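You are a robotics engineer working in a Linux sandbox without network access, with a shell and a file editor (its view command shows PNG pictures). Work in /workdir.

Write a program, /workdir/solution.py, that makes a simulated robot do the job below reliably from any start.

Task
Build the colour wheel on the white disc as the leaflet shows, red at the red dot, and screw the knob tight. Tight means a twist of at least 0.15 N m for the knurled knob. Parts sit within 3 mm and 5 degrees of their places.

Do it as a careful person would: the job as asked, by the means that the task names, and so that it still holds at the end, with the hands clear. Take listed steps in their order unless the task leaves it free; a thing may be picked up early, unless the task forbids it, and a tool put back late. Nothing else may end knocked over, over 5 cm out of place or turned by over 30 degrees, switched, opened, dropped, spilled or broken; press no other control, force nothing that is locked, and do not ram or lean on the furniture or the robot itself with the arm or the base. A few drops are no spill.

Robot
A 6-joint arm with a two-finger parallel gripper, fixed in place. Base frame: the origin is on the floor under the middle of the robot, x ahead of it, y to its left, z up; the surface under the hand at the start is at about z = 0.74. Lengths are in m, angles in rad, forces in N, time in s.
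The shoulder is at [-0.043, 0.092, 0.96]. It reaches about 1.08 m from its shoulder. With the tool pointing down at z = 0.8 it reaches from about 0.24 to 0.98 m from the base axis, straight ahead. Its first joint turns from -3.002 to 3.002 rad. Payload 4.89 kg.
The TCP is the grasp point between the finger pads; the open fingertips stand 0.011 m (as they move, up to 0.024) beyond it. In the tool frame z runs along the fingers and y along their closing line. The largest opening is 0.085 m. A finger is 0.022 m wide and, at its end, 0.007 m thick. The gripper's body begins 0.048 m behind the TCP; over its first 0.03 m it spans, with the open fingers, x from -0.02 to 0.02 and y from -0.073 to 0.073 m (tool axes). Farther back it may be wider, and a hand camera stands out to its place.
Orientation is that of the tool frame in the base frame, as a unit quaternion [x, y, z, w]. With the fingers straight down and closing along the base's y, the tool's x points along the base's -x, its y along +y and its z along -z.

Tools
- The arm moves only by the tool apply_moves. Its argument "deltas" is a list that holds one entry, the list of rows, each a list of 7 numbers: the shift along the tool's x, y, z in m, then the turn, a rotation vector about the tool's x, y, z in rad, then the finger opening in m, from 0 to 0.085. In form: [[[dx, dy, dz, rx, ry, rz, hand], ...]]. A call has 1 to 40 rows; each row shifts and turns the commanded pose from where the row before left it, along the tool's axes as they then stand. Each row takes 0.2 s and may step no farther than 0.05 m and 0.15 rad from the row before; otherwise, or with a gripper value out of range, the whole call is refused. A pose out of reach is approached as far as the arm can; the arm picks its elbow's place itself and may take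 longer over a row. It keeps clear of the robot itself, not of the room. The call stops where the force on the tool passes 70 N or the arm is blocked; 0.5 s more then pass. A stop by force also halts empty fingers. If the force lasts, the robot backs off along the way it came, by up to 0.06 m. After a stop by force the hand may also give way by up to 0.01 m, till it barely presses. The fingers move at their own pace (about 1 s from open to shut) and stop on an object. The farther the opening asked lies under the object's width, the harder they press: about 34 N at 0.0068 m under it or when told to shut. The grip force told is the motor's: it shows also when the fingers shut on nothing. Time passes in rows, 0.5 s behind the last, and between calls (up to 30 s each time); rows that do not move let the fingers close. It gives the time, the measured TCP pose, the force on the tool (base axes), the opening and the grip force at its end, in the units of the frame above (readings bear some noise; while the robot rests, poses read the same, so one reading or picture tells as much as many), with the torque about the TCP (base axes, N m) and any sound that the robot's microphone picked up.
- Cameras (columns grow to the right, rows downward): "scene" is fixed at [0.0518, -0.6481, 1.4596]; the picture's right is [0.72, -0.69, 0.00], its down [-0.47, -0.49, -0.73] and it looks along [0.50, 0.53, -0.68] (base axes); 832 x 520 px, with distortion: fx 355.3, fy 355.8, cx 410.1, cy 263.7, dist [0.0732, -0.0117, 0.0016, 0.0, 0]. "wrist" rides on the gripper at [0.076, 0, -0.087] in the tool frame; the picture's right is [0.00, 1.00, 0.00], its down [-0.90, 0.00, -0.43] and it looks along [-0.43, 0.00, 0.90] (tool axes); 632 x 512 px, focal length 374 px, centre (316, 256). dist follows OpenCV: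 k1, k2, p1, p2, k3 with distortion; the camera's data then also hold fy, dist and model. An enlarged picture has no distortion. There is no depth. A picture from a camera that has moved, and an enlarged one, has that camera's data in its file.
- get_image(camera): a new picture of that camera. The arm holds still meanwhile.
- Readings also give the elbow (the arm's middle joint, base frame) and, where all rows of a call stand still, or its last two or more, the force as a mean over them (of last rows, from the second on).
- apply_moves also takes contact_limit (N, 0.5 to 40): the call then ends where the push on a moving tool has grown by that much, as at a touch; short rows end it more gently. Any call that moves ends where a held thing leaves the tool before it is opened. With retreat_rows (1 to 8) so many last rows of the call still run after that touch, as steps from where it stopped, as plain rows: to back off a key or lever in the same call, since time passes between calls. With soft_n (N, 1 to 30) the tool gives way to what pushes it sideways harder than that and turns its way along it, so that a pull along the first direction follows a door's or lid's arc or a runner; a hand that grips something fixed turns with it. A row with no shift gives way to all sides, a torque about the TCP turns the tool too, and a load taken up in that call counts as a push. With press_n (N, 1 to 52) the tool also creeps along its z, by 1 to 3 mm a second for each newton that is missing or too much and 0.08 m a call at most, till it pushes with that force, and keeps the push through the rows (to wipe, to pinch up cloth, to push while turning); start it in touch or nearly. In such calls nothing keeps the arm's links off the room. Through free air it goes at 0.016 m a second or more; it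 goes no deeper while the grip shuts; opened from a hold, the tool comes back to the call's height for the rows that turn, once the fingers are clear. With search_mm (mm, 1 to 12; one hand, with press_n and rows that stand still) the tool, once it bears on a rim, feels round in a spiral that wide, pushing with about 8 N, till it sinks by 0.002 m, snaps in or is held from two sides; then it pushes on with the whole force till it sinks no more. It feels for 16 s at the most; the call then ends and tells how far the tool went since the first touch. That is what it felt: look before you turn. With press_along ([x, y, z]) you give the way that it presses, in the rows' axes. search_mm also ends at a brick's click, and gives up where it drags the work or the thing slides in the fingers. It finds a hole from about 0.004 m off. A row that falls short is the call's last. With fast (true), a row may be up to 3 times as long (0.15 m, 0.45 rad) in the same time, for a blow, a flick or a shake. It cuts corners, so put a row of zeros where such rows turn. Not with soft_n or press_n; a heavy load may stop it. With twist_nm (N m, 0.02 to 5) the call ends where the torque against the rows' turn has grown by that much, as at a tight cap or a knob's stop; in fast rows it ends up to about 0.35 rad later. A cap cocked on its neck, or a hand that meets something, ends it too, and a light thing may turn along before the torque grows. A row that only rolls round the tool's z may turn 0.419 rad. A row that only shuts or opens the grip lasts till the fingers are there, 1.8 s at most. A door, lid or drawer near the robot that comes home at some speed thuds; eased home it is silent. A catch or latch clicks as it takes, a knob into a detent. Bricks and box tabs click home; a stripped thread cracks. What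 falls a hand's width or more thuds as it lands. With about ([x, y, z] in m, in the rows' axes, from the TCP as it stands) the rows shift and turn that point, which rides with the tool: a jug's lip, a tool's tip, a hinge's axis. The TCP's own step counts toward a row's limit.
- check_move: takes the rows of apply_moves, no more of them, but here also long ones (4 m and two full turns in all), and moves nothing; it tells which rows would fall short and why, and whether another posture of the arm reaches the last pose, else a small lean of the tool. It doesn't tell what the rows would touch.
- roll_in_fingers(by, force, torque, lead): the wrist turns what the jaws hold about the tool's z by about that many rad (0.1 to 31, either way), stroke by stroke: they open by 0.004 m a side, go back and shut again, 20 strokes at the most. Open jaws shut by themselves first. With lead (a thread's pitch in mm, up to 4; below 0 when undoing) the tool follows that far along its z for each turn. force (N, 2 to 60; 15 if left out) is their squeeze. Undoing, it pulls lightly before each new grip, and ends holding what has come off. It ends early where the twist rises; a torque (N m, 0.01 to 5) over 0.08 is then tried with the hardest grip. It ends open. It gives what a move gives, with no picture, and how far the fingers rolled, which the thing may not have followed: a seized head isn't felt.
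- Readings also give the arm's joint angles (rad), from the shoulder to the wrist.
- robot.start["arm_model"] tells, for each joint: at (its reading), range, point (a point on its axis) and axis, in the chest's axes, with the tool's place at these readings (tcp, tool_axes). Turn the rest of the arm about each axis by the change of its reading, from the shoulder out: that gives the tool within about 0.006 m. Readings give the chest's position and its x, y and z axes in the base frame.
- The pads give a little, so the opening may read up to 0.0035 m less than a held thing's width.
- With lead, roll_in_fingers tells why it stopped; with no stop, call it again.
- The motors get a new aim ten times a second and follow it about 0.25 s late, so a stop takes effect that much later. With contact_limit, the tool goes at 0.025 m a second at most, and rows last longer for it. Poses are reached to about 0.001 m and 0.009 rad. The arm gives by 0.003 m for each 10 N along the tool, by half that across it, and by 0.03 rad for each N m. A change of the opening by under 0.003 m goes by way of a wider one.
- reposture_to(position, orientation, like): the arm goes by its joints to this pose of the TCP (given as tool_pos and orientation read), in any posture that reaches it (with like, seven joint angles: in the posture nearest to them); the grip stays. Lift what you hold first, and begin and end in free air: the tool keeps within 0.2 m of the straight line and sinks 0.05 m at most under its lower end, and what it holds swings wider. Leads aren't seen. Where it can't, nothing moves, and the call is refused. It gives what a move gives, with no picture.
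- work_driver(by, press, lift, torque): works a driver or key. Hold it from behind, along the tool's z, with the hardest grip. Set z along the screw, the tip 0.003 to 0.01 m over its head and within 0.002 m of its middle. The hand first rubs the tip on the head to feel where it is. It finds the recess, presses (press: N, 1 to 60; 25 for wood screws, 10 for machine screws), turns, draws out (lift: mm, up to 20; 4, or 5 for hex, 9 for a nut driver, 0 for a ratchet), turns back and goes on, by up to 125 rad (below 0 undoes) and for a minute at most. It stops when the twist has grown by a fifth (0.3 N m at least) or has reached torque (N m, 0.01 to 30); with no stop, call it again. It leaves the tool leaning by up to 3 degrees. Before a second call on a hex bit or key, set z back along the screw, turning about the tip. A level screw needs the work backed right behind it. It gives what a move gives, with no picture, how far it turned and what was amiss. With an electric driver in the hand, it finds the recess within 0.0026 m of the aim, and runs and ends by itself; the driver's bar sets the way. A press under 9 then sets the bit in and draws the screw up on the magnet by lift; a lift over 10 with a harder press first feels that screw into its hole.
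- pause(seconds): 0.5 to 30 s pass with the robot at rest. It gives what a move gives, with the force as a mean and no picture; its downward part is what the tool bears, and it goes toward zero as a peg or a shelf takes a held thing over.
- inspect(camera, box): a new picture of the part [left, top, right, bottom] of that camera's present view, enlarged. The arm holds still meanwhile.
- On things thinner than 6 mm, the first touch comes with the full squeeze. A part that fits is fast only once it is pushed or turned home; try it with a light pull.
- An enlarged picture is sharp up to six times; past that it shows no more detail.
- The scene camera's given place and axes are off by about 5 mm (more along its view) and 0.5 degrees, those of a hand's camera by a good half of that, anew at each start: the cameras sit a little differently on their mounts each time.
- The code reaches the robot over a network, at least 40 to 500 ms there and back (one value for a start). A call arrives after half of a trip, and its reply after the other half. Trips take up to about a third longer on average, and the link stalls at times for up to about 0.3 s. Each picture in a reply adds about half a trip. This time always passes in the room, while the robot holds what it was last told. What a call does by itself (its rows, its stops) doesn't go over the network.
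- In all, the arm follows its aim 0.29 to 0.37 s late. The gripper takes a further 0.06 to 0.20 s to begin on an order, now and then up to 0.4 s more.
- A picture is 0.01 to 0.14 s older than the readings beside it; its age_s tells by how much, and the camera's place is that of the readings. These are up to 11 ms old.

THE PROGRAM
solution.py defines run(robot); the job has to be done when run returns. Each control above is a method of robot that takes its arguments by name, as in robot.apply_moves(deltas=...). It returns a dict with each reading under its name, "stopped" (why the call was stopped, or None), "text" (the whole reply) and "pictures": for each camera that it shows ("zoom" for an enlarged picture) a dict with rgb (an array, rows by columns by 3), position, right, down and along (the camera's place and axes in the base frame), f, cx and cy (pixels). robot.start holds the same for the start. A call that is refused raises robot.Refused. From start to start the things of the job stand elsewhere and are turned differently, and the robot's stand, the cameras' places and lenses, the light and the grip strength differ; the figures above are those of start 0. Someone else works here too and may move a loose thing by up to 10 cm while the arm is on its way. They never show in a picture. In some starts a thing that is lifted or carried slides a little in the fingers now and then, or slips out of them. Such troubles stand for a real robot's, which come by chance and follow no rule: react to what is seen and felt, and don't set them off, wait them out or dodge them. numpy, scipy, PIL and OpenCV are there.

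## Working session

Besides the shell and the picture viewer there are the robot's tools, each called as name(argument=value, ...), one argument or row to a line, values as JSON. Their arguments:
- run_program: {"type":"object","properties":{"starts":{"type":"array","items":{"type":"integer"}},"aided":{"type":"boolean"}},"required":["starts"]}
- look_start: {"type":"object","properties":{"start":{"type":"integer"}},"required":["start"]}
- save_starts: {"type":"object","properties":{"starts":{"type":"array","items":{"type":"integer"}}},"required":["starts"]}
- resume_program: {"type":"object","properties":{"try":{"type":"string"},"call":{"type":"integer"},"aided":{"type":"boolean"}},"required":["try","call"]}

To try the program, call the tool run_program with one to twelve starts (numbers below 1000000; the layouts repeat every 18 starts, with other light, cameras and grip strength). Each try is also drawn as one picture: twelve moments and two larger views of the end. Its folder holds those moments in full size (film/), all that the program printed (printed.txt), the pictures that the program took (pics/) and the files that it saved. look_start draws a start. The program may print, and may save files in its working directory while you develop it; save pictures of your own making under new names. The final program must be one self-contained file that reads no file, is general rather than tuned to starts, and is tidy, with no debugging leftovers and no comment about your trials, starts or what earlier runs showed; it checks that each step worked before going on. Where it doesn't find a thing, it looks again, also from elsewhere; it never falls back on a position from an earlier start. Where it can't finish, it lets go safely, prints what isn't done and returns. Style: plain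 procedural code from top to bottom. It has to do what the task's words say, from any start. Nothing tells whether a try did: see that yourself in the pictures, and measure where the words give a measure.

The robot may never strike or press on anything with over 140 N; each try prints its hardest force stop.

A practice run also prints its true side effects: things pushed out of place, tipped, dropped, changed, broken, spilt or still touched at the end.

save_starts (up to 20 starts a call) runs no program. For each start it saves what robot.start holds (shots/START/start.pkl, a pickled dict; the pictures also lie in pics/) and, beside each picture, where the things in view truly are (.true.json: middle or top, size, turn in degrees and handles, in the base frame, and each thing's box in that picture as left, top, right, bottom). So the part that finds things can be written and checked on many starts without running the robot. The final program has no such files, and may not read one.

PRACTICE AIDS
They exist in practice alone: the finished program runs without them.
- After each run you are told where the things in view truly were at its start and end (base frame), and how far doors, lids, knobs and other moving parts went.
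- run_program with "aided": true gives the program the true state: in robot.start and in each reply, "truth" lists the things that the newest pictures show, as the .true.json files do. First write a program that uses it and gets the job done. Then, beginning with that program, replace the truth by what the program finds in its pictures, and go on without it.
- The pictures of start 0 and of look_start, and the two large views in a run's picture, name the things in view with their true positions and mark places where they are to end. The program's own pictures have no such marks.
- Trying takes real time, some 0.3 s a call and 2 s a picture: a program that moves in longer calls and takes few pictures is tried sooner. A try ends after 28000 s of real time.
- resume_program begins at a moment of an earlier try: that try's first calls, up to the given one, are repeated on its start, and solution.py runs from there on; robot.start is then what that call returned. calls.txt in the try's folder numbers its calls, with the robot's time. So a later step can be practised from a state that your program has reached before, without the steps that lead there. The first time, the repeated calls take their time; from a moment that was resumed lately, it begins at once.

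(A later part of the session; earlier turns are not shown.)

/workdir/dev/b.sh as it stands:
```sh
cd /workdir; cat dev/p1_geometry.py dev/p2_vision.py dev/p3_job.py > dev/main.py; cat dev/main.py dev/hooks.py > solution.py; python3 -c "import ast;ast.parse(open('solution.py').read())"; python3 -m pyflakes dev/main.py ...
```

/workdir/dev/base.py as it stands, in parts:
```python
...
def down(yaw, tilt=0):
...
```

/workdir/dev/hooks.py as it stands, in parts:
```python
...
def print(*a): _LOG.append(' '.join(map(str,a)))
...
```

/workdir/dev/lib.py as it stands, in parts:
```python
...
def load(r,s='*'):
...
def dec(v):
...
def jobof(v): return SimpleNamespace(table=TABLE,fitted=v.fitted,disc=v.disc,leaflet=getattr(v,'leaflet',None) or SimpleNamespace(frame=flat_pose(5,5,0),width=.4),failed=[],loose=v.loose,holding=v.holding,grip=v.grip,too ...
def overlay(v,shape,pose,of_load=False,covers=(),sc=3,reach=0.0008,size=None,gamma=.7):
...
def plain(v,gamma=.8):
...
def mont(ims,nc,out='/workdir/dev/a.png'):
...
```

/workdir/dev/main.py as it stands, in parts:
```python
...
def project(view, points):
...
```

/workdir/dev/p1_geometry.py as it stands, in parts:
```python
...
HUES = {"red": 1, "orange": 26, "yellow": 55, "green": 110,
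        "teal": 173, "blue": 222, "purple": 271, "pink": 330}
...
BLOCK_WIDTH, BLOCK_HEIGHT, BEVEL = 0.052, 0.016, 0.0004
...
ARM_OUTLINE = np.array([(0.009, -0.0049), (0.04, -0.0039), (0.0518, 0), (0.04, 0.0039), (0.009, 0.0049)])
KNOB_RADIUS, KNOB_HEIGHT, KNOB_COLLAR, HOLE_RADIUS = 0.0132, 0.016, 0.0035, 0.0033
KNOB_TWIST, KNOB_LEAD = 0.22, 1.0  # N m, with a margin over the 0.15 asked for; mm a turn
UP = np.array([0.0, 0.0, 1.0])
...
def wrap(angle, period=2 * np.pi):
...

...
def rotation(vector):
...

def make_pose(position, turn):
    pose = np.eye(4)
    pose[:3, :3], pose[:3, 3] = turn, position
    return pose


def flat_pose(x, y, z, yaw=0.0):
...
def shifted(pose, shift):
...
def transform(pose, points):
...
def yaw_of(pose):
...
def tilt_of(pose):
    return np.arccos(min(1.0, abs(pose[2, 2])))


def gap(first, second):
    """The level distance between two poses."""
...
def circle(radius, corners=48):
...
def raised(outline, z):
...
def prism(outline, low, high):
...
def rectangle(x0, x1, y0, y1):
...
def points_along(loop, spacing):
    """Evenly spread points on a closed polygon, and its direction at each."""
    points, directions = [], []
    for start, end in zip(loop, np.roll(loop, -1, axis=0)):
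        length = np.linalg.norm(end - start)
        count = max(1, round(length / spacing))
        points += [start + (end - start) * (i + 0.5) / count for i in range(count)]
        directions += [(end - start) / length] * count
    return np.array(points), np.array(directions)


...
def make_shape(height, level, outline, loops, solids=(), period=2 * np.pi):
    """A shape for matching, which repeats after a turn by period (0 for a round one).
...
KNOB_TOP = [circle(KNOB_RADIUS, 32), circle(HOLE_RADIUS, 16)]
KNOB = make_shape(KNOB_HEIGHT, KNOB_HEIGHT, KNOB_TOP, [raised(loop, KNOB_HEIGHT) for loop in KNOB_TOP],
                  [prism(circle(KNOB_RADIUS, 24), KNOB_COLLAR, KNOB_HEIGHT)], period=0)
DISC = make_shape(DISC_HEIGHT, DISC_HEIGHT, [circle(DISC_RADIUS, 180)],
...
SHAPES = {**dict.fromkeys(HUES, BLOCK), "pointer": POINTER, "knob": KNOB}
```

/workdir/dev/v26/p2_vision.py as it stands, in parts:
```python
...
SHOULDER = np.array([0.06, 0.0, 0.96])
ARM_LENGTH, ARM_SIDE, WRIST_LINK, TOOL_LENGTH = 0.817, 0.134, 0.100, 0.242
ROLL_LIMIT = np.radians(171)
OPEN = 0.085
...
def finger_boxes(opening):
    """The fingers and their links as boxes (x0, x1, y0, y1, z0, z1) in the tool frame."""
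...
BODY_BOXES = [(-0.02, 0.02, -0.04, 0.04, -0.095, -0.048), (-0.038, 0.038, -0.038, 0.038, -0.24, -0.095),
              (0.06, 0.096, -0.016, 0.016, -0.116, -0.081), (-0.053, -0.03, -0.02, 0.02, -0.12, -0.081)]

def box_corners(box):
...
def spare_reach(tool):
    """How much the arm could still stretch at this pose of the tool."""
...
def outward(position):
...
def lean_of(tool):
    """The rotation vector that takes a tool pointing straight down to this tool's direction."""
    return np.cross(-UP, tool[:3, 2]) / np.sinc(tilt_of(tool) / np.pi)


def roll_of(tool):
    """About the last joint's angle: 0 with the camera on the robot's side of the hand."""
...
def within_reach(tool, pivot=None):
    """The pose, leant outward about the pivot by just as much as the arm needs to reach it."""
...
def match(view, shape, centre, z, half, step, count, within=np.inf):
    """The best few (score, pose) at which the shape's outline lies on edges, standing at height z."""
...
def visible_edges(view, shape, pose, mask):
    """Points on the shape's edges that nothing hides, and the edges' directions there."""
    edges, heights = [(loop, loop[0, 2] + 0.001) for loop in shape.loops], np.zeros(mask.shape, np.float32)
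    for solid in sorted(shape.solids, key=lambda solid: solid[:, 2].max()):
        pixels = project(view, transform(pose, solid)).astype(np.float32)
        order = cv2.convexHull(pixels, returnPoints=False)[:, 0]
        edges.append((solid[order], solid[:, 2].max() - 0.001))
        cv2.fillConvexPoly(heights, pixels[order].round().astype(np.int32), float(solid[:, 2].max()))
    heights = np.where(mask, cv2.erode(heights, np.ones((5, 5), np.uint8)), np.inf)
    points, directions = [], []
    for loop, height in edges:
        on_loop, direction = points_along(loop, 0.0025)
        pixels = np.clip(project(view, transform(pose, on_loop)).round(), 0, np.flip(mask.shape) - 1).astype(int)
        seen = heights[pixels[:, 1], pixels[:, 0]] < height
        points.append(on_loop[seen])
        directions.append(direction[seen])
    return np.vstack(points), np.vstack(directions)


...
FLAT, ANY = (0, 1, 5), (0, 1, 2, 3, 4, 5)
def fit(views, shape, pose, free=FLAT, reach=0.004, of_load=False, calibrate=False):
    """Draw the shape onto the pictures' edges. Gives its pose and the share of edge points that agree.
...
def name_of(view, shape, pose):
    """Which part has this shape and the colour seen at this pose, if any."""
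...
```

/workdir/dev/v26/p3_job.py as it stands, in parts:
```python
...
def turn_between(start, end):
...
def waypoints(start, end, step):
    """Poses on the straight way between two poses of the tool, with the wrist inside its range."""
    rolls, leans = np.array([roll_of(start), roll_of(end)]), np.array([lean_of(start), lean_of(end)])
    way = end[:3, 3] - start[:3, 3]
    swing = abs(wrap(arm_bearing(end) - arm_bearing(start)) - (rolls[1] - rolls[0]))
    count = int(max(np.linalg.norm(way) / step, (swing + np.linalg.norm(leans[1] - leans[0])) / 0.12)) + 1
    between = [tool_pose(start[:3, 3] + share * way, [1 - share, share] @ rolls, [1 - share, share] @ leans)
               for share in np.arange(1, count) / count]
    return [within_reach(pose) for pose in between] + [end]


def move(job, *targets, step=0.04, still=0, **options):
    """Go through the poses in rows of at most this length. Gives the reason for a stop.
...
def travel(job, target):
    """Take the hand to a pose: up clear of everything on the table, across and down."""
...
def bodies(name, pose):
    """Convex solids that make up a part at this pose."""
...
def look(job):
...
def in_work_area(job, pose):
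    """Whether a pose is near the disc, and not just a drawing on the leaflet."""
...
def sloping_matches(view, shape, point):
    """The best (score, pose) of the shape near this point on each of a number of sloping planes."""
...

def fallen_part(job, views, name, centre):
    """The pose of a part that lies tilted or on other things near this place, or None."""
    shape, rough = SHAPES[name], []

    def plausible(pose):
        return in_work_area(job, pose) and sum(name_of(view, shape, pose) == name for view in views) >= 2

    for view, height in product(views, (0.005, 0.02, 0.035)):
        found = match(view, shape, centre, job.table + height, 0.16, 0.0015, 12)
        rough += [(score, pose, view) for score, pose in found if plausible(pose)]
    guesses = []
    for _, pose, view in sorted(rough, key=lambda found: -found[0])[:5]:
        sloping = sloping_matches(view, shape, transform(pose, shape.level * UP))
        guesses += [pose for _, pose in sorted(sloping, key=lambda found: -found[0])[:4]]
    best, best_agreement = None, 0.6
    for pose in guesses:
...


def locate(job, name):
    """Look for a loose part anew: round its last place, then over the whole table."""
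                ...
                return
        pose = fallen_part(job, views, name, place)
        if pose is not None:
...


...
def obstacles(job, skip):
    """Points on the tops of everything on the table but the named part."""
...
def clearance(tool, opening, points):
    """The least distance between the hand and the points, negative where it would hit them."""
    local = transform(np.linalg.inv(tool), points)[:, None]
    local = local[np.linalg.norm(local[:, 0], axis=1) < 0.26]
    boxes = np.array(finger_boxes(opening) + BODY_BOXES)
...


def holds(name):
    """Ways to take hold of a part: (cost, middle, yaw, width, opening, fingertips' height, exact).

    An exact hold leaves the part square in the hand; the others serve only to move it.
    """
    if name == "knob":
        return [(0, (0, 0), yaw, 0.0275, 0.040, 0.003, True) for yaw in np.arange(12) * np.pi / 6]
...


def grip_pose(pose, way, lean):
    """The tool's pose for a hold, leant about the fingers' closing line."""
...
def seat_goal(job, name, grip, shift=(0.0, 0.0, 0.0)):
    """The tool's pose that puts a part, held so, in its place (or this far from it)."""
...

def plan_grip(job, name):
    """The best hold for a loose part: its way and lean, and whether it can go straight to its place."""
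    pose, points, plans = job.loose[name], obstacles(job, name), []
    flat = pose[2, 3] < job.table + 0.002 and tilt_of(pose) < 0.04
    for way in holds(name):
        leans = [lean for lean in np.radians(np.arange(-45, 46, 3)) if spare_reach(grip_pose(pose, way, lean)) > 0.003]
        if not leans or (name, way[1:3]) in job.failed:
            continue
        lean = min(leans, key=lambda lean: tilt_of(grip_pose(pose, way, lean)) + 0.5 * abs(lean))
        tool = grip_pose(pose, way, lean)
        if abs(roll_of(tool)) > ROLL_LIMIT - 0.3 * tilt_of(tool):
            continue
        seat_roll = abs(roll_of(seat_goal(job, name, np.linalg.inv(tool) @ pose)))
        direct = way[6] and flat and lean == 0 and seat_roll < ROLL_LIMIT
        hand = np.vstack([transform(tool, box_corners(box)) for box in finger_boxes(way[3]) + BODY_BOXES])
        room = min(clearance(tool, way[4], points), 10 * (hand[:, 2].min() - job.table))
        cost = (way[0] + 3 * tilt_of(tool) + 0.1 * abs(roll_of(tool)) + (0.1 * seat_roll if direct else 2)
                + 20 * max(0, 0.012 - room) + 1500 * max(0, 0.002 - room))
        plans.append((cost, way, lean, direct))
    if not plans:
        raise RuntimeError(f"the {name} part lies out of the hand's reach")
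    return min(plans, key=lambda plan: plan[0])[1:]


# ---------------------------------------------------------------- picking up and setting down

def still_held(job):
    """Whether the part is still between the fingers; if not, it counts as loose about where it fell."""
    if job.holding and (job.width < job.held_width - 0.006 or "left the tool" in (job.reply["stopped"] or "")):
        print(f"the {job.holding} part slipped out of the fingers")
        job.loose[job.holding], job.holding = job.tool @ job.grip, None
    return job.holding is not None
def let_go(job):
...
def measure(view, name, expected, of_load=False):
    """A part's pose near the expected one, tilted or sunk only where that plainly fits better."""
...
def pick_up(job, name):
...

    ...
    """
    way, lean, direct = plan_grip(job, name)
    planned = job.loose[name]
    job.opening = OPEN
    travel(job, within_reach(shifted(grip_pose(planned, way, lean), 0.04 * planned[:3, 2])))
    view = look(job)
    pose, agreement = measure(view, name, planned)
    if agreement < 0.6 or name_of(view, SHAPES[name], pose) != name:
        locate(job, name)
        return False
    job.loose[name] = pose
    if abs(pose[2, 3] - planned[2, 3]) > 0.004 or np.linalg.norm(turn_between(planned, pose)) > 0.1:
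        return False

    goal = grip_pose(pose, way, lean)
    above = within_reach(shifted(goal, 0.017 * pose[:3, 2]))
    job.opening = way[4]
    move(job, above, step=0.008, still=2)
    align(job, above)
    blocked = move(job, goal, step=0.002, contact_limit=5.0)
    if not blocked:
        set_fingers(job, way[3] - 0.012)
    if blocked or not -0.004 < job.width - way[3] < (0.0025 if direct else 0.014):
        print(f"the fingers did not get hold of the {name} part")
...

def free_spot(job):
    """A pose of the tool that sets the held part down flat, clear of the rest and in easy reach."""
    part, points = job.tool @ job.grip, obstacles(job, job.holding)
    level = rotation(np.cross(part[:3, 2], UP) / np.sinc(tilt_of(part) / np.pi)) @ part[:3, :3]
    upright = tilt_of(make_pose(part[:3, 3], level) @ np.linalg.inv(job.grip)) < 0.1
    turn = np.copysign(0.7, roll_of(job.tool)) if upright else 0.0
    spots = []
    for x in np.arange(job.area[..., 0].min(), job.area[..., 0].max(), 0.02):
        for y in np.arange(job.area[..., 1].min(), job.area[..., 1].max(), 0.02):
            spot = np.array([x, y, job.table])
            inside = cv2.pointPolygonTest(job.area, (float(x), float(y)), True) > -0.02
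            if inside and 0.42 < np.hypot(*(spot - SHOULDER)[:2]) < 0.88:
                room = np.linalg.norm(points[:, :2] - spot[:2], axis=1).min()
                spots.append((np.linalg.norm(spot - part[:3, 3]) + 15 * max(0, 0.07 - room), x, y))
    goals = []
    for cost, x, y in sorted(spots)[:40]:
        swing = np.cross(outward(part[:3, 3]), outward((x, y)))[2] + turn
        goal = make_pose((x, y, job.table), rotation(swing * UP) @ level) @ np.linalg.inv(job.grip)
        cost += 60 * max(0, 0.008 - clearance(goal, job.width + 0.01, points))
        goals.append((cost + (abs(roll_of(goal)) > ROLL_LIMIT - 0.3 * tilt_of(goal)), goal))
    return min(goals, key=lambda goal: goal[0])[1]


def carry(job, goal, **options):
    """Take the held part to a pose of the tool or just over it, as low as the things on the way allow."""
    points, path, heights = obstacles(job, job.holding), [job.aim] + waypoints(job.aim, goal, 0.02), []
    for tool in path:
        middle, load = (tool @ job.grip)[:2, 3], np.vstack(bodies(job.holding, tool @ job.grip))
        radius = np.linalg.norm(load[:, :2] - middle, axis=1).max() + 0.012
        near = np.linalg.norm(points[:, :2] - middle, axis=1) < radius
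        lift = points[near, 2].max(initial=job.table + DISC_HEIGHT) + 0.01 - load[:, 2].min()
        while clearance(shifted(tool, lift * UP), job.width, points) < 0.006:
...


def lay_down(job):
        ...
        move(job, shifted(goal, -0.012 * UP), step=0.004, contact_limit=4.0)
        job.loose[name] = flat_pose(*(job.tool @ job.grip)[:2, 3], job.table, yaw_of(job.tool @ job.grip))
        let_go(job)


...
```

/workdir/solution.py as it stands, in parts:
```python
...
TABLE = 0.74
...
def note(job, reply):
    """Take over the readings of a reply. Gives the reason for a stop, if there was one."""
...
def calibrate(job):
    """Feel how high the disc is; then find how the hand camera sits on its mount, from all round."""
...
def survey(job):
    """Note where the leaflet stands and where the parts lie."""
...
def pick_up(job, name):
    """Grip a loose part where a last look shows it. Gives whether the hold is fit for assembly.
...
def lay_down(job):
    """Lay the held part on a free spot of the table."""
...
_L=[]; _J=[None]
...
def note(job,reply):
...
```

View /workdir/dev/a.png

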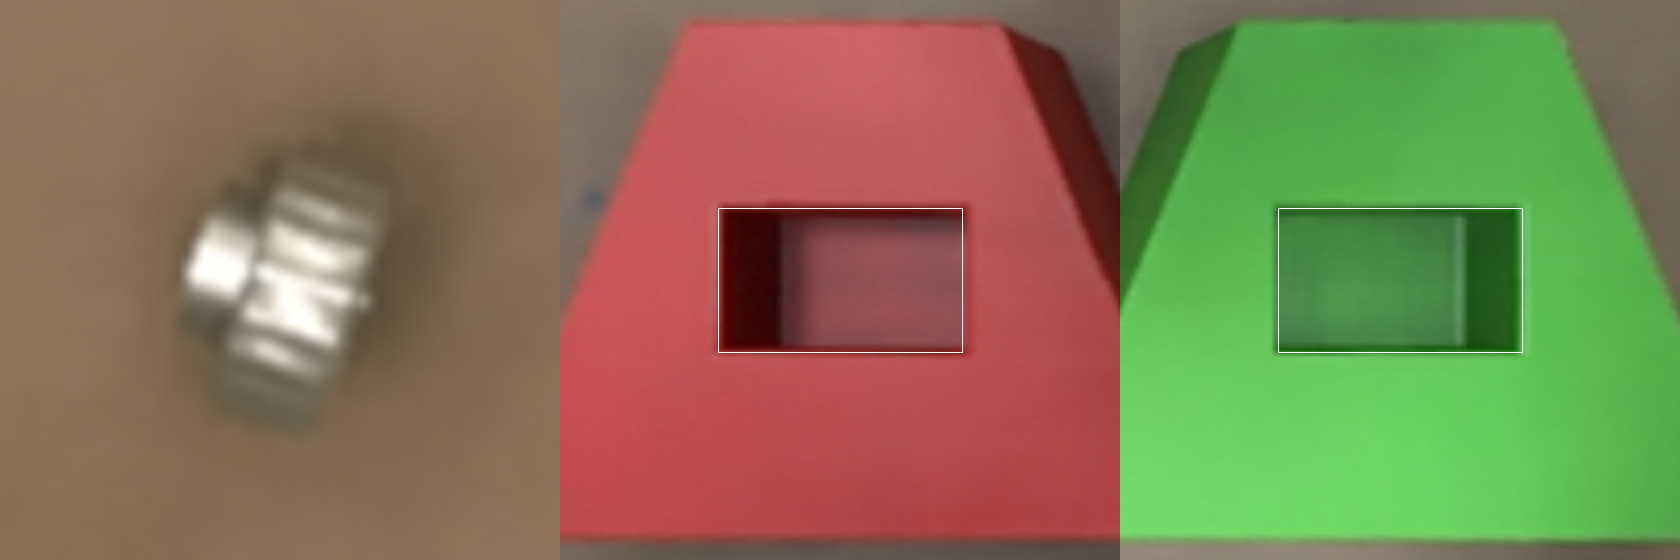

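```bash
cd /workdir; python3 - <<'E'
def sub(s,a,b):
    assert s.count(a)==1,(s.count(a),a); return s.replace(a,b)
def between(s,a,b,new):
    i=s.index(a); j=s.index(b,i); return s[:i]+new+s[j:]
s=open('dev/p1_geometry.py').read()
s=sub(s,"KNOB_RADIUS, KNOB_HEIGHT, KNOB_COLLAR, HOLE_RADIUS = 0.0132, 0.016, 0.0035, 0.0033",
"KNOB_RADIUS, KNOB_HEIGHT, HOLE_RADIUS = 0.0132, 0.016, 0.0033\nCOLLAR_RADIUS, COLLAR_HEIGHT = 0.0077, 0.004")
s=sub(s,"[prism(circle(KNOB_RADIUS, 24), KNOB_COLLAR, KNOB_HEIGHT)], period=0)",
"[prism(circle(KNOB_RADIUS, 24), COLLAR_HEIGHT, KNOB_HEIGHT),\n                   prism(circle(COLLAR_RADIUS, 24), 0, COLLAR_HEIGHT)], period=0)")
s=sub(s,'''def make_pose(position, turn):''','''def angle_between(first, second):
    return np.arccos(np.clip(first @ second, -1.0, 1.0))


def swing(start, end):
    """The rotation vector that takes one direction to another."""
    return np.cross(start, end) / np.sinc(angle_between(start, end) / np.pi)


def make_pose(position, turn):''')
s=sub(s,'''    return np.arccos(min(1.0, abs(pose[2, 2])))
''','''    """How far a pose's z is from upright, whether it points up or down."""
    return np.arccos(min(1.0, abs(pose[2, 2])))


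def on_edge(pose):
    return tilt_of(pose) > np.radians(65)
''')
s+='''
# What a part shows when it lies upside down, and about what it covers when it stands on edge.
UNDERSIDES = {**dict.fromkeys(HUES, rectangle(-0.0125, 0.0125, -0.0075, 0.0075)), "knob": circle(COLLAR_RADIUS, 24)}
EDGEWISE = {**dict.fromkeys(HUES, (0.03, 0.008, 0.03)), "knob": (KNOB_RADIUS, 0.006, KNOB_RADIUS)}


def turned_over(name, pose):
    return pose @ make_pose(SHAPES[name].height * UP, rotation((0, np.pi, 0)))


def stances(shape):
    """The poses in which a shape can stand on edge over the origin, with its faces along x."""
    corners = shape.outline[0] * [1, 1, 0]
    poses = []
    for start, end in list(zip(corners, np.roll(corners, -1, axis=0)))[:None if shape.period else 1]:
        along = (end - start) / np.linalg.norm(end - start)
        inward = np.cross(UP, along)
        poses.append(make_pose((0, shape.height / 2, -start @ inward), [along, -UP, inward]))
    return poses
'''
open('dev/p1_geometry.py','w').write(s)

s=open('dev/p2_vision.py').read()
s=sub(s,"np.cross(-UP, tool[:3, 2]) / np.sinc(tilt_of(tool) / np.pi)","swing(-UP, tool[:3, 2])")
s=sub(s,"ROLL_LIMIT = np.radians(171)","ROLL_LIMIT, MOST_LEAN = np.radians(171), np.radians(45)")
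s=sub(s,"(-0.053, -0.03, -0.02, 0.02, -0.12, -0.081)]","(-0.053, -0.03, -0.02, 0.02, -0.12, -0.081),\n              (-0.06, 0.06, -0.06, 0.06, -0.31, -0.19)]")
s=sub(s,'''    edges, heights = [(loop, loop[0, 2] + 0.001) for loop in shape.loops], np.zeros(mask.shape, np.float32)
''','''    eye = transform(np.linalg.inv(pose), view.camera[:3, 3])
    edges = [(loop, loop[0, 2] + 0.001) for loop in shape.loops if loop[0, 2] < eye[2]]
    heights = np.zeros(mask.shape, np.float32)
''')
s=sub(s,"    points, directions = [], []\n    for loop, height in edges:","    points, directions = [np.zeros((0, 3))], [np.zeros((0, 3))]\n    for loop, height in edges:")
s+='''

def shows_underside(view, name, pose):
    """Whether the face of a part that is turned up at this pose bears the socket or the collar."""
    if name not in UNDERSIDES or on_edge(pose):
        return False
    height = SHAPES[name].height
    return fit([view], make_shape(height, height, [], [raised(UNDERSIDES[name], height)]), pose, (0, 1), 0.001)[1] > 0.75
'''
open('dev/p2_vision.py','w').write(s)

s=open('dev/p3_job.py').read()
s=sub(s,"    swing = abs(wrap(","    spin = abs(wrap(")
s=sub(s,"(swing + np.linalg.norm(leans","(spin + np.linalg.norm(leans")
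s=between(s,"def fallen_part(","def locate(",'''def edgewise_matches(job, view, name, centre):
    """Poses of a part standing on edge, at the places where the view shows such an outline."""
    if name not in EDGEWISE:
        return []
    length, width, level = EDGEWISE[name]
    outline = make_shape(level, level, [rectangle(-length, length, -width, width)], [], period=np.pi)
    poses = [pose @ stance for _, pose in match(view, outline, centre, job.table, 0.16, 0.001, 6)
             for stance in stances(SHAPES[name])]
    return poses + [turned_over(name, pose) for pose in poses]


def fallen_part(job, views, name, centre, facing):
    """The pose of a part that lies tilted, on other things or on edge near this place, or None.

    A part on edge looks much the same both ways round, and is taken to face as it last did.
    """
    shape, rough, guesses = SHAPES[name], [], []

    def plausible(pose):
        return in_work_area(job, pose) and sum(name_of(view, shape, pose) == name for view in views) >= 2

    for view in views:
        guesses += filter(plausible, edgewise_matches(job, view, name, centre))
        for height in (0.005, 0.02, 0.035):
            found = match(view, shape, centre, job.table + height, 0.16, 0.0015, 12)
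            rough += [(score, pose, view) for score, pose in found if plausible(pose)]
    for _, pose, view in sorted(rough, key=lambda found: -found[0])[:5]:
        sloping = sloping_matches(view, shape, transform(pose, shape.level * UP))
        guesses += [pose for _, pose in sorted(sloping, key=lambda found: -found[0])[:4]]
    fits = []
    for pose in guesses:
        for reach in (0.008, 0.004):
            pose, agreement = fit(views, shape, pose, ANY, reach)
        lowest = np.vstack(bodies(name, pose))[:, 2].min() - job.table
        if agreement > 0.6 and -0.003 < lowest < 0.06 and plausible(pose):
            fits.append((agreement + 0.1 * on_edge(pose) * (facing @ pose[:3, 2]), pose))
    return max(fits, key=lambda found: found[0])[1] if fits else None


''')
s=sub(s,"fallen_part(job, views, name, place)","fallen_part(job, views, name, place, UP if last is None else last[:3, 2])")
s=sub(s,"local = local[np.linalg.norm(local[:, 0], axis=1) < 0.26]","local = local[np.linalg.norm(local[:, 0], axis=1) < 0.34]")
s=sub(s,'''def holds(name):
    """Ways to take hold of a part: (cost, middle, yaw, width, opening, fingertips' height, exact).

    An exact hold leaves the part square in the hand; the others serve only to move it.
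    """
''','''def footing(job, name):
    """The frame in which the holds for a loose part are given: its own, unless it has tumbled."""
    pose = job.loose[name]
    if on_edge(pose):
        middle = transform(pose, SHAPES[name].height / 2 * UP)
        return flat_pose(*middle[:2], job.table, np.arctan2(pose[0, 2], -pose[1, 2]))
    return pose if pose[2, 2] > 0 else turned_over(name, pose)


def holds(name, pose):
    """Ways to take hold of a part: (cost, middle, yaw, width, opening, fingertips' height, exact).

    An exact hold leaves the part square in the hand; the others serve only to move it.
    """
    if on_edge(pose) and name == "knob":
        return [(0, (0, 0), yaw, 0.0275, 0.045, 0.008, False) for yaw in (-np.pi / 2, np.pi / 2)]
    if on_edge(pose):
        return [(0, (0, 0), yaw, BLOCK_HEIGHT, opening, 0.025, False) for yaw in (0, np.pi) for opening in (0.03, 0.04)]
''')
s=between(s,"def plan_grip(","# ---------------------------------------------------------------- picking up",'''def plan_grip(job, name):
    """The best hold for a loose part: its way and lean, and whether it can go straight to its place.

    A part that lies upside down is best held at a slant, from which it can be stood on edge.
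    """
    pose, base, points, plans = job.loose[name], footing(job, name), obstacles(job, name), []
    flat = pose[2, 3] < job.table + 0.002 and tilt_of(pose) < 0.04
    upside_down = pose[2, 2] < 0 and not on_edge(pose)
    for way in holds(name, pose):
        tools = {lean: grip_pose(base, way, lean) for lean in MOST_LEAN * np.arange(-15, 16) / 15}
        leans = [lean for lean, tool in tools.items() if spare_reach(tool) > 0.003 and tilt_of(tool) < 1.2 * MOST_LEAN]
        if not leans or (name, way[1:3]) in job.failed:
            continue
        least = min(leans, key=lambda lean: tilt_of(tools[lean]) + 0.5 * abs(lean))
        for lean in {least, leans[0]} if upside_down else {least}:
            tool = tools[lean]
            if abs(roll_of(tool)) > ROLL_LIMIT - 0.3 * tilt_of(tool):
                continue
            seat_roll = abs(roll_of(seat_goal(job, name, np.linalg.inv(tool) @ pose))) if flat else np.inf
            direct = way[6] and lean == 0 and seat_roll < ROLL_LIMIT
            hand = np.vstack([transform(tool, box_corners(box)) for box in finger_boxes(way[3]) + BODY_BOXES])
            room = min(clearance(tool, way[4], points), 10 * (hand[:, 2].min() - job.table))
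            cost = (way[0] + 3 * tilt_of(tool) + 0.1 * abs(roll_of(tool)) + (0.1 * seat_roll if direct else 2)
                    + 20 * max(0, 0.012 - room) + 1500 * max(0, 0.002 - room) + 8 * upside_down * lean)
            plans.append((cost, way, lean, direct))
    if not plans:
        raise RuntimeError(f"the {name} part lies out of the hand's reach")
    return min(plans, key=lambda plan: plan[0])[1:]


''')
s=between(s,"    way, lean, direct = plan_grip(job, name)\n","    job.opening = way[4]\n",'''    way, lean, direct = plan_grip(job, name)
    planned, base = job.loose[name], footing(job, name)
    job.opening = OPEN
    travel(job, within_reach(shifted(grip_pose(base, way, lean), 0.04 * base[:3, 2])))
    view = look(job)
    pose, agreement = measure(view, name, planned)
    if agreement < 0.6 or name_of(view, SHAPES[name], pose) != name:
        locate(job, name)
        return False
    job.loose[name] = pose
    if abs(pose[2, 3] - planned[2, 3]) > 0.004 or np.linalg.norm(turn_between(planned, pose)) > 0.1:
        return False
    if shows_underside(view, name, pose):
        print(f"the {name} part lies upside down")
        job.loose[name] = turned_over(name, pose)
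        way, lean, direct = plan_grip(job, name)
        travel(job, within_reach(shifted(grip_pose(pose, way, lean), 0.04 * pose[:3, 2])))

    base = footing(job, name)
    goal = grip_pose(base, way, lean)
    above = within_reach(shifted(goal, 0.017 * base[:3, 2]))
''')
s=between(s,"def free_spot(","def carry(",'''def free_spot(job):
    """A pose of the tool that sets the held part down clear of the rest and in easy reach.

    The part is turned as nearly the right way up as the hand's lean allows.
    """
    part, points, back = job.tool @ job.grip, obstacles(job, job.holding), -job.tool[:3, 2]
    turn = swing(back, part[:3, 2] if angle_between(back, part[:3, 2]) < 3.4 * MOST_LEAN else -part[:3, 2])
    lean = min(np.linalg.norm(turn), MOST_LEAN + 0.05)
    level = rotation(swing(rotation(turn * lean / max(np.linalg.norm(turn), 1e-6)) @ back, UP)) @ part[:3, :3]
    height = job.table - np.vstack(bodies(job.holding, make_pose(0, level)))[:, 2].min()
    yaws = [np.copysign(0.7, roll_of(job.tool))] if lean < 0.1 else np.radians([0, -60, 60, -120, 120, 180])
    spots = []
    for x in np.arange(job.area[..., 0].min(), job.area[..., 0].max(), 0.02):
        for y in np.arange(job.area[..., 1].min(), job.area[..., 1].max(), 0.02):
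            spot = np.array([x, y, job.table])
            inside = cv2.pointPolygonTest(job.area, (float(x), float(y)), True) > -0.02
            if inside and 0.42 < np.hypot(*(spot - SHOULDER)[:2]) < 0.88:
                room = np.linalg.norm(points[:, :2] - spot[:2], axis=1).min()
                wanted = 0.1 if lean > MOST_LEAN else 0.07
                spots.append((np.linalg.norm(spot - part[:3, 3]) + 15 * max(0, wanted - room), x, y))
    goals = []
    for (cost, x, y), yaw in product(sorted(spots)[:40], yaws):
        bearing = np.cross(outward(part[:3, 3]), outward((x, y)))[2]
        goal = make_pose((x, y, height), rotation((bearing + yaw) * UP) @ level) @ np.linalg.inv(job.grip)
        cost += 0.05 * abs(yaw) + 60 * max(0, 0.008 - clearance(goal, job.width + 0.01, points))
        beyond = abs(roll_of(goal)) > ROLL_LIMIT - 0.3 * tilt_of(goal) or spare_reach(goal) < 0.02
        goals.append((cost + 5 * beyond, goal))
    return min(goals, key=lambda goal: goal[0])[1]


''')
s=sub(s,'''        job.loose[name] = flat_pose(*(job.tool @ job.grip)[:2, 3], job.table, yaw_of(job.tool @ job.grip))
        let_go(job)
''','''        job.loose[name] = job.tool @ job.grip
        let_go(job)
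        move(job, within_reach(shifted(job.aim, -0.06 * job.aim[:3, 2])), step=0.01)
''')
open('dev/p3_job.py','w').write(s)
E
sh dev/b.sh; cat > dev/t10.py <<'E'
# underside test on every last look of some runs
exec(open('/workdir/dev/lib.py').read())
import re
for run in sys.argv[1:]:
  for d in sorted(glob.glob('/workdir/runs/%03d_start*'%int(run))):
    V=load(run,d.split('start')[1]); out=[]
    for l in open(d+'/log.txt'):
        m=re.match(r'\s*measure (\w+) V(\d+).* ag (\S+)',l)
        if m and m[1]!='pointer' and float(m[3])>.6 and not V[int(m[2])].holding:
            v=dec(V[int(m[2])]); name=m[1]; p,a=measure(v,name,v.loose[name]); h=.016
            u=fit([v], make_shape(h,h, [], [raised(UNDERSIDES[name], h)]), p, (0, 1), 0.001)[1]
            out.append('%s%d'%('K' if name=='knob' else '',u*100)+('(%.2f>%.2f)'%(float(m[3]),a) if name=='knob' else '')); v.rgb=v.lab=None
    print(d[-11:],' '.join(out))
E
python3 dev/t10.py 18 19 23
```

```text
018_start10 
018_start11 
018_start12 
018_start13 
018_start14 
018_start15 
018_start16 
018_start17 
/018_start9 
/019_start0 0 93 81 81 87 90 78 78 81 96 90
019_start11 0 0 0 0 0 0 0 0 0 0 71 100 100 96 100 100 96 100 100 96 100
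019_start12 0 0 0 0 0 0 0 0 0 0 0 0 0 0 0 96 100 100 100 100 100 100 100 100 100 100
023_start19 0 0 0 0 0 0 0 0 0 0 K0(0.91>0.89)
023_start20 0 0 0 0 0 0 0 0 K0(0.96>0.89) K0(0.88>0.88)
023_start21 0 0 0 0 0 0 0 0 0 0 K0(0.89>0.90)
023_start22 0 0 0 0 0 0 0 0 0 K0(0.80>0.80) K0(0.88>0.88)
023_start23 0 0 0 0 0 0 0 0 0 K0(0.94>0.91)
023_start24 0 0 40 0 0 0 0 0 0 0 K0(0.83>0.83)
023_start25 0 0 0 0 0 0 0 0 0 K0(0.88>0.84)
023_start26 0 0 0 0 0 0 0 0 0 K0(0.89>0.89)
```

```bash
cd /workdir; sed -i 's/pose, (0, 1), 0.001)\[1\] > 0.75/pose, (0, 1), 0.001)[1] > 0.6/' dev/p2_vision.py; cat > dev/tumble.py <<'E'

_su=shows_underside; _fake=set()
def shows_underside(view,name,pose):
    if name not in _fake and not on_edge(pose): _fake.add(name); return True
    return _su(view,name,pose)
_loc=locate
def locate(job,name):
    n0=len(_L)
    try: _loc(job,name)
    finally:
        T=[t for v in _L[n0:n0+3] for t in v['truth'] if name in t['name'].split()]
        p=job.loose.get(name)
        print('LOC',name,'V%d-%d'%(n0,len(_L)-1),T and (T[-1]['centre'],T[-1]['tilt']),'found',None if p is None else (np.round(transform(p,.008*UP),3),np.round(p[:3,2],2)))
def _run(robot):
    job = SimpleNamespace(robot=robot, table=TABLE, mount=np.zeros(6), opening=OPEN, holding=None, grip=None,
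                          held_width=0.0, disc=None, leaflet=None, area=None, loose={}, fitted={}, failed=[])
    note(job, robot.start); calibrate(job); survey(job)
    st=stations
    globals()['stations']=lambda job:[]
    for name in _NAMES:
        try:
            for i in range(9):
                direct=pick_up(job,name)
                if not job.holding: continue
                lay_down(job); locate(job,name)
                if direct: print('DONE',name,i); break
        except RuntimeError as e: print('FAILED',name,e)
E
sh dev/b.sh; cat dev/tumble.py >> solution.py; echo "_NAMES=['red','orange','knob','purple']" >> solution.py
```

```text
(no output)
```

run_program(
  starts=[0,12],
  aided=true,
)

```text
start 0: the program ran to its end; ended at 1016 s after 376 calls; force stops 0; side effects: none; picture: runs/027_start0/film.png
truly, at the start (base frame, m): wheel disc middle [0.7, 0.375, 0.773], turned -45.0 degrees; red colour block middle [0.504, 0.168, 0.748], turned 89.0 degrees; orange colour block middle [0.457, 0.469, 0.748], turned -99.0 degrees; yellow colour block middle [0.896, 0.26, 0.748], turned -172.0 degrees; green colour block middle [0.375, 0.538, 0.748], turned 73.0 degrees; teal colour block middle [0.737, 0.152, 0.748], turned 7.0 degrees; blue colour block middle [0.568, 0.614, 0.748], turned -138.0 degrees; purple colour block middle [0.61, 0.516, 0.748], turned -124.0 degrees; pink colour block middle [0.843, 0.087, 0.748], turned -59.0 degrees; three-armed pointer middle [0.455, 0.277, 0.747], turned 49.0 degrees; knurled knob middle [0.618, 0.239, 0.748], turned 113.0 degrees
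truly, at the end (base frame, m): wheel disc middle [0.7, 0.375, 0.773], turned -45.0 degrees; red colour block middle [0.512, 0.152, 0.748], turned 124.0 degrees; orange colour block middle [0.475, 0.447, 0.748], turned -176.0 degrees; yellow colour block middle [0.896, 0.26, 0.748], turned -172.0 degrees; green colour block middle [0.375, 0.538, 0.748], turned 73.0 degrees; teal colour block middle [0.737, 0.152, 0.748], turned 7.0 degrees; blue colour block middle [0.568, 0.614, 0.748], turned -138.0 degrees; purple colour block middle [0.475, 0.566, 0.748], turned -57.0 degrees; pink colour block middle [0.843, 0.087, 0.748], turned -59.0 degrees; three-armed pointer middle [0.455, 0.277, 0.747], turned 49.0 degrees; knurled knob middle [0.615, 0.207, 0.748], turned 34.0 degrees
[]

start 12: the program ran to its end; ended at 951 s after 350 calls; force stops 0; side effects: none; picture: runs/027_start12/film.png
truly, at the start (base frame, m): wheel disc middle [0.347, 0.719, 0.773], turned 4.0 degrees; red colour block middle [0.522, 0.543, 0.748], turned 72.0 degrees; orange colour block middle [0.151, 0.667, 0.748], turned -15.0 degrees; yellow colour block middle [0.638, 0.852, 0.748], turned 40.0 degrees; green colour block middle [0.127, 0.475, 0.748], turned 32.0 degrees; teal colour block middle [0.388, 0.465, 0.748], turned 81.0 degrees; blue colour block middle [0.062, 0.878, 0.748], turned -80.0 degrees; purple colour block middle [0.017, 0.616, 0.748], turned 92.0 degrees; pink colour block middle [0.568, 0.756, 0.748], turned 171.0 degrees; three-armed pointer middle [0.266, 0.495, 0.747], turned -80.0 degrees; knurled knob middle [0.589, 0.554, 0.748], turned -5.0 degrees
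truly, at the end (base frame, m): wheel disc middle [0.347, 0.719, 0.773], turned 4.0 degrees; red colour block middle [0.478, 0.546, 0.748], turned 153.0 degrees; orange colour block middle [0.117, 0.744, 0.748], turned 75.0 degrees; yellow colour block middle [0.638, 0.852, 0.748], turned 40.0 degrees; green colour block middle [0.127, 0.475, 0.748], turned 32.0 degrees; teal colour block middle [0.388, 0.465, 0.748], turned 81.0 degrees; blue colour block middle [0.062, 0.878, 0.748], turned -80.0 degrees; purple colour block middle [0.016, 0.625, 0.748], turned 174.0 degrees; pink colour block middle [0.568, 0.756, 0.748], turned 171.0 degrees; three-armed pointer middle [0.266, 0.495, 0.747], turned -80.0 degrees; knurled knob middle [0.624, 0.601, 0.754], turned 60.0 degrees
[]
```

```bash
cd /workdir; for f in runs/027_start*/log.txt; do echo == $f; grep "^ *LOC\|DONE\|FAILED\|upside\|did not\|slipped\|cpu" $f | sed 's/array//g' | cut -c1-150; done
```

```text
== runs/027_start0/log.txt
the red part lies upside down
LOC red V12-14 ([0.512, 0.156, 0.764], 90) found (([0.512, 0.156, 0.764]), ([ 0.14,  0.99, -0.  ]))
LOC red V17-17 ([0.517, 0.141, 0.748], 180) found (([0.517, 0.141, 0.748]), ([0., 0., 1.]))
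the red part lies upside down
LOC red V19-21 ([0.518, 0.139, 0.764], 90) found (([0.518, 0.139, 0.764]), ([-0.41,  0.91, -0.  ]))
LOC red V24-24 ([0.52, 0.142, 0.748], 180) found (([0.52 , 0.142, 0.748]), ([0., 0., 1.]))
the red part lies upside down
LOC red V26-28 ([0.518, 0.138, 0.764], 90) found (([0.518, 0.137, 0.764]), ([ 0.85, -0.53, -0.  ]))
LOC red V31-31 ([0.512, 0.152, 0.748], 0) found (([0.512, 0.152, 0.748]), ([0., 0., 1.]))
the orange part lies upside down
LOC orange V33-35 ([0.478, 0.452, 0.764], 90) found (([0.478, 0.452, 0.764]), ([ 0.12,  0.99, -0.01]))
LOC orange V38-38 ([0.475, 0.44, 0.748], 180) found (([0.475, 0.44 , 0.748]), ([0., 0., 1.]))
the orange part lies upside down
LOC orange V40-42 ([0.485, 0.453, 0.764], 90) found (([0.485, 0.453, 0.764]), ([ 0.38,  0.92, -0.  ]))
LOC orange V45-45 ([0.474, 0.443, 0.748], 0) found (([0.474, 0.442, 0.748]), ([0., 0., 1.]))
LOC orange V47-47 ([0.475, 0.447, 0.748], 0) found (([0.475, 0.446, 0.748]), ([0., 0., 1.]))
DONE orange 6
the knob part lies upside down
the knob part slipped out of the fingers
LOC knob V50-50 ([0.621, 0.243, 0.748], 0) found (([0.621, 0.242, 0.748]), ([0., 0., 1.]))
LOC knob V52-52 ([0.615, 0.207, 0.748], 0) found (([0.614, 0.207, 0.748]), ([0., 0., 1.]))
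DONE knob 2
the purple part lies upside down
LOC purple V54-56 ([0.643, 0.539, 0.764], 90) found (([0.643, 0.539, 0.764]), ([ 0.41, -0.91, -0.  ]))
LOC purple V59-59 ([0.471, 0.574, 0.748], 180) found (([0.471, 0.574, 0.748]), ([0., 0., 1.]))
the purple part lies upside down
LOC purple V61-63 ([0.483, 0.566, 0.764], 90) found (([0.483, 0.566, 0.765]), ([ 0.76, -0.65, -0.  ]))
LOC purple V66-66 ([0.473, 0.571, 0.748], 0) found (([0.473, 0.571, 0.748]), ([0., 0., 1.]))
LOC purple V68-68 ([0.475, 0.566, 0.748], 0) found (([0.474, 0.566, 0.748]), ([0., 0., 1.]))
DONE purple 6
cpu 417 pictures 69
== runs/027_start12/log.txt
the red part lies upside down
LOC red V12-14 ([0.478, 0.551, 0.764], 90) found (([0.478, 0.551, 0.765]), ([ 0.33,  0.94, -0.  ]))
LOC red V16-16 ([0.477, 0.535, 0.748], 180) found (([0.477, 0.536, 0.748]), ([0., 0., 1.]))
the red part lies upside down
LOC red V18-20 ([0.471, 0.553, 0.764], 90) found (([0.471, 0.554, 0.765]), ([ 0.04,  1.  , -0.  ]))
LOC red V23-23 ([0.481, 0.541, 0.748], 0) found (([0.482, 0.541, 0.748]), ([0., 0., 1.]))
LOC red V25-25 ([0.478, 0.546, 0.748], 0) found (([0.478, 0.546, 0.748]), ([0., 0., 1.]))
DONE red 5
LOC orange V27-27 ([0.144, 0.758, 0.748], 0) found (([0.144, 0.758, 0.748]), ([0., 0., 1.]))
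the orange part lies upside down
LOC orange V29-31 ([0.134, 0.75, 0.764], 90) found (([0.134, 0.75 , 0.765]), ([ 0.99, -0.16, -0.01]))
LOC orange V34-34 ([0.112, 0.748, 0.748], 180) found (([0.112, 0.748, 0.748]), ([0., 0., 1.]))
the orange part lies upside down
LOC orange V36-38 ([0.124, 0.748, 0.764], 90) found (([0.124, 0.748, 0.765]), ([ 0.98,  0.19, -0.01]))
LOC orange V41-41 ([0.113, 0.744, 0.748], 0) found (([0.113, 0.744, 0.748]), ([0., 0., 1.]))
LOC orange V43-43 ([0.117, 0.744, 0.748], 0) found (([0.117, 0.745, 0.748]), ([0., 0., 1.]))
DONE orange 7
the knob part lies upside down
LOC knob V45-47 ([0.624, 0.601, 0.754], 90) found None
FAILED knob the knob part was not found
the purple part lies upside down
LOC purple V49-51 ([0.01, 0.635, 0.764], 90) found (([0.01 , 0.635, 0.764]), ([ 0.03,  1.  , -0.  ]))
LOC purple V54-54 ([0.021, 0.619, 0.748], 180) found (([0.021, 0.619, 0.748]), ([0., 0., 1.]))
the purple part lies upside down
LOC purple V56-58 ([0.004, 0.635, 0.764], 90) found (([0.004, 0.635, 0.764]), ([-0.36,  0.93,  0.  ]))
LOC purple V61-61 ([0.021, 0.621, 0.748], 0) found (([0.021, 0.621, 0.748]), ([0., 0., 1.]))
LOC purple V63-63 ([0.016, 0.625, 0.748], 0) found (([0.016, 0.625, 0.748]), ([0., 0., 1.]))
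DONE purple 6
cpu 412 pictures 64
```

```bash
cd /workdir; grep -B4 -A3 "knob part slipped" runs/027_start0/log.txt | cut -c1-170; cat > dev/t8.py <<'E'
exec(open('/workdir/dev/lib.py').read())
V=load(27,12); vs=[dec(v) for v in V[45:48]]; j=jobof(vs[0]); c=np.array([.624,.601,.7535]); ims=[]
for v in vs:
    l,w,lv=EDGEWISE['knob']; o=make_shape(lv,lv,[rectangle(-l,l,-w,w)],[],period=np.pi)
    print([(round(s,2),round(gap(p,flat_pose(*c))*1000),round(np.degrees(yaw_of(p)))) for s,p in match(v,o,c,.74,.16,.001,6)])
best=(0,None)
for yaw in range(0,360,20):
    p=flat_pose(.624,.601,.74,np.radians(yaw))@stances(KNOB)[0]
    for r in (.004,.002): p,a=fit(vs,KNOB,p,ANY,r)
    if a>.4: print(yaw,round(a,2),np.round(p[:3,2],2),[name_of(v,KNOB,p) for v in vs])
    if a>best[0]: best=(a,p)
for v in vs:
    ims.append(cv2.resize(cv2.getRectSubPix(plain(v),(60,60),tuple(project(v,c).tolist())),None,fx=8,fy=8,interpolation=cv2.INTER_CUBIC))
for v in vs: ims.append(overlay(v,KNOB,best[1],sc=8,size=(480,480)))
mont(ims,3)
E
python3 dev/t8.py
```

```text
pick_up (knob) = False
> lay_down () t=703
  free_spot () = <609.2 199.4 761.9 y113.0 t47.9>
  ! t=705 <609.4 230.0 795.2 y57.6 t39.9> F [0.4, -0.4, 0.2] w 0.0131 stopped in row 3: the held thing left the tool; the commanded pose is now the measured one []
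the knob part slipped out of the fingers
> locate (knob) t=705
  parts_in (0.2800) = {red:<511.9 151.9 739.9 y123.8 t0.0>, teal:<737.5 151.2 739.9 y7.3 t0.0>, knob:<620.8 242.5 739.9 y0.0 t0.0>}
LOC knob V50-50 ([0.621, 0.243, 0.748], 0) found (array([0.621, 0.242, 0.748]), array([0., 0., 1.]))
[(0.5, 162, 170), (0.5, 138, 175), (0.47, 155, 170), (0.46, 147, 170), (0.39, 162, 75), (0.39, 113, 90)]
[(0.62, 141, 155), (0.51, 149, 155), (0.48, 161, 155), (0.46, 132, 150), (0.45, 168, 155), (0.43, 139, 90)]
[(0.62, 141, 155), (0.56, 149, 155), (0.5, 161, 170), (0.48, 162, 155), (0.47, 138, 175), (0.47, 153, 170)]
60 0.45 [ 0.93 -0.36 -0.02] ['knob', 'knob', 'knob']
220 0.61 [-0.88  0.48  0.01] ['knob', None, 'knob']
240 0.6 [-0.88  0.48  0.01] ['knob', None, 'knob']
260 0.61 [-0.88  0.48  0.01] ['knob', None, 'knob']
```

View /workdir/dev/a.png

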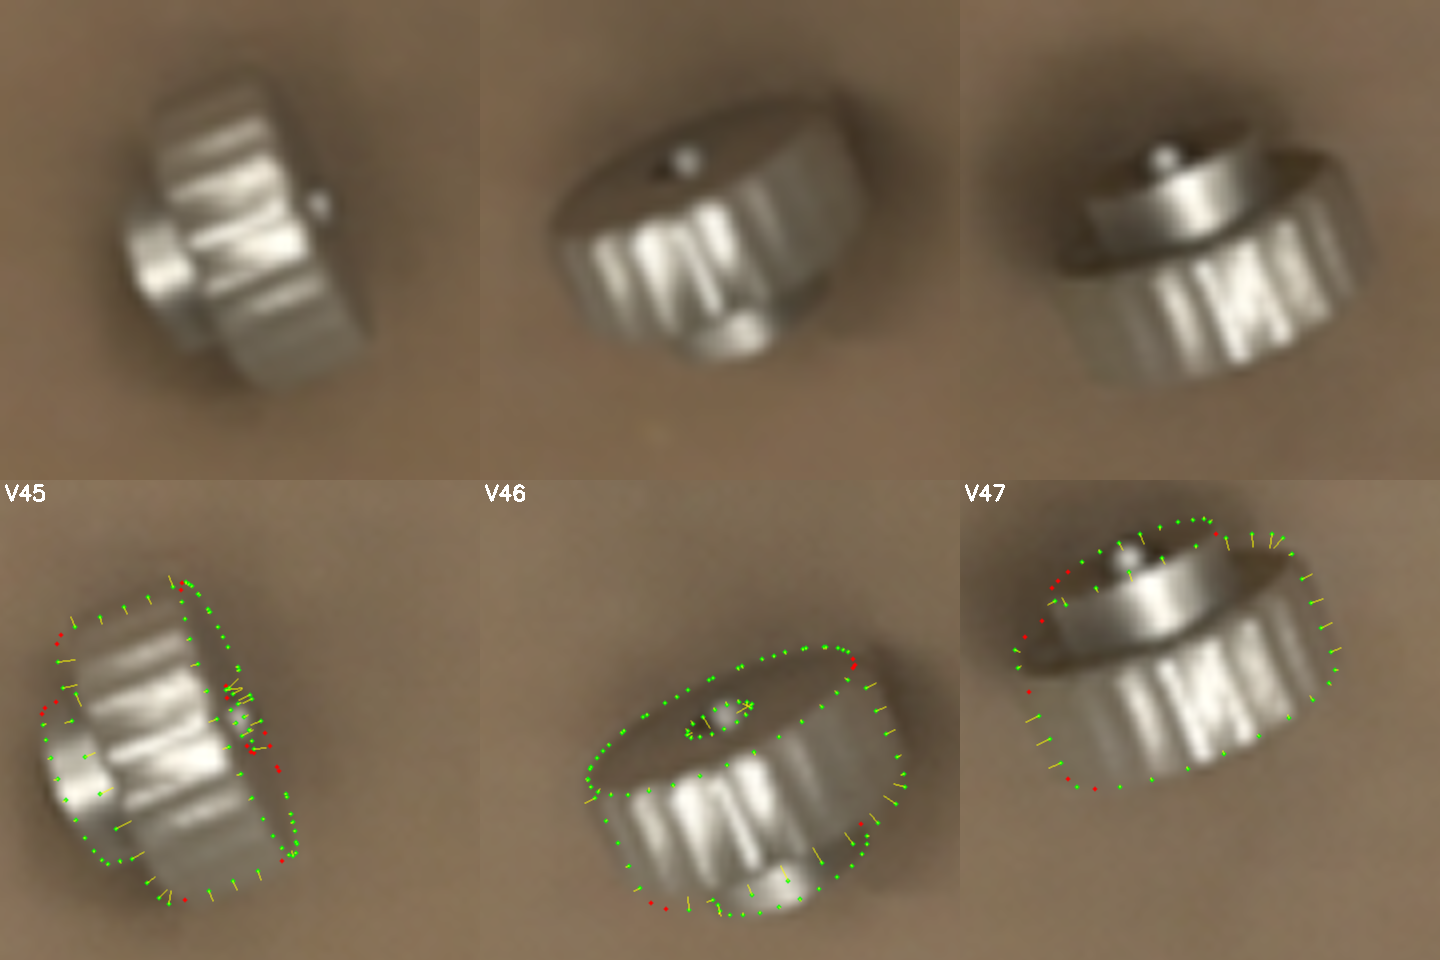

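```bash
cd /workdir; grep -B9 "knob part slipped" runs/027_start0/log.txt | head -5 | cut -c1-170; cat > dev/t8.py <<'E'
exec(open('/workdir/dev/lib.py').read())
V=load(27,12); vs=[dec(v) for v in V[45:48]]; c=np.array([.624,.601,.7535])
W=load(20,12)[85]; dec(W); c2=np.array([.519,.616,.7535])
for l,w,lv in ((.0132,.006,.0132),(.009,.0052,.024),(.011,.0052,.022),(.0125,.0055,.018)):
    o=make_shape(lv,lv,[rectangle(-l,l,-w,w)],[],period=np.pi); out=[]
    for v,cc in [(v,c) for v in vs]+[(W,c2)]:
        m=[(round(s,2),round(gap(p,flat_pose(*cc))*1000),round(np.degrees(yaw_of(p)))) for s,p in match(v,o,cc,.74,.16,.001,40)]
        out.append([(i,)+x for i,x in enumerate(m) if x[1]<8][:1])
    print(l,w,lv,out)
for R,ch in product((.0132,.0136,.014),(.004,.005,.006)):
    K=make_shape(.016,.016,KNOB_TOP,[raised(circle(R,32),.016)],[prism(circle(R,24),ch,.016),prism(circle(.0077,24),0,ch)],period=0)
    p=flat_pose(.624,.601,.74,np.radians(240))@stances(KNOB)[0]
    for r in (.004,.002): p,a=fit(vs,K,p,ANY,r)
    print(R,ch,round(a,2),end='; ')
E
python3 dev/t8.py
```

```text
> pick_up (knob) t=679
  plan_grip (knob) = ((0, (0, 0), 0.5236, 0.0275, 0.0400, 0.0030, True), 0.1047, False)
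  measure knob V49 <612.5 235.8 748.4 y-0.7 t5.6> d [-0.1  0.1 -0. ] [ 0.  0. -0.] ag 0.78
the knob part lies upside down
  plan_grip (knob) = ((0, (0, 0), 4.1888, 0.0275, 0.0400, 0.0030, True), -0.7854, False)
0.0132 0.006 0.0132 [[(12, 0.32, 3, 60)], [(21, 0.3, 1, 65)], [(15, 0.33, 6, 60)], [(27, 0.35, 4, 30)]]
0.009 0.0052 0.024 [[(11, 0.39, 5, 60)], [(21, 0.34, 3, 60)], [(9, 0.45, 5, 65)], [(20, 0.41, 5, 115)]]
0.011 0.0052 0.022 [[(17, 0.36, 2, 65)], [(23, 0.32, 2, 65)], [(13, 0.41, 5, 65)], [(23, 0.39, 3, 25)]]
0.0125 0.0055 0.018 [[(8, 0.39, 1, 60)], [(18, 0.34, 1, 60)], [(10, 0.38, 5, 60)], [(26, 0.38, 3, 25)]]
0.0132 0.004 0.64; 0.0132 0.005 0.71; 0.0132 0.006 0.7; 0.0136 0.004 0.6; 0.0136 0.005 0.68; 0.0136 0.006 0.71; 0.014 0.004 0.6; 0.014 0.005 0.67; 0.014 0.006 0.74; 
```

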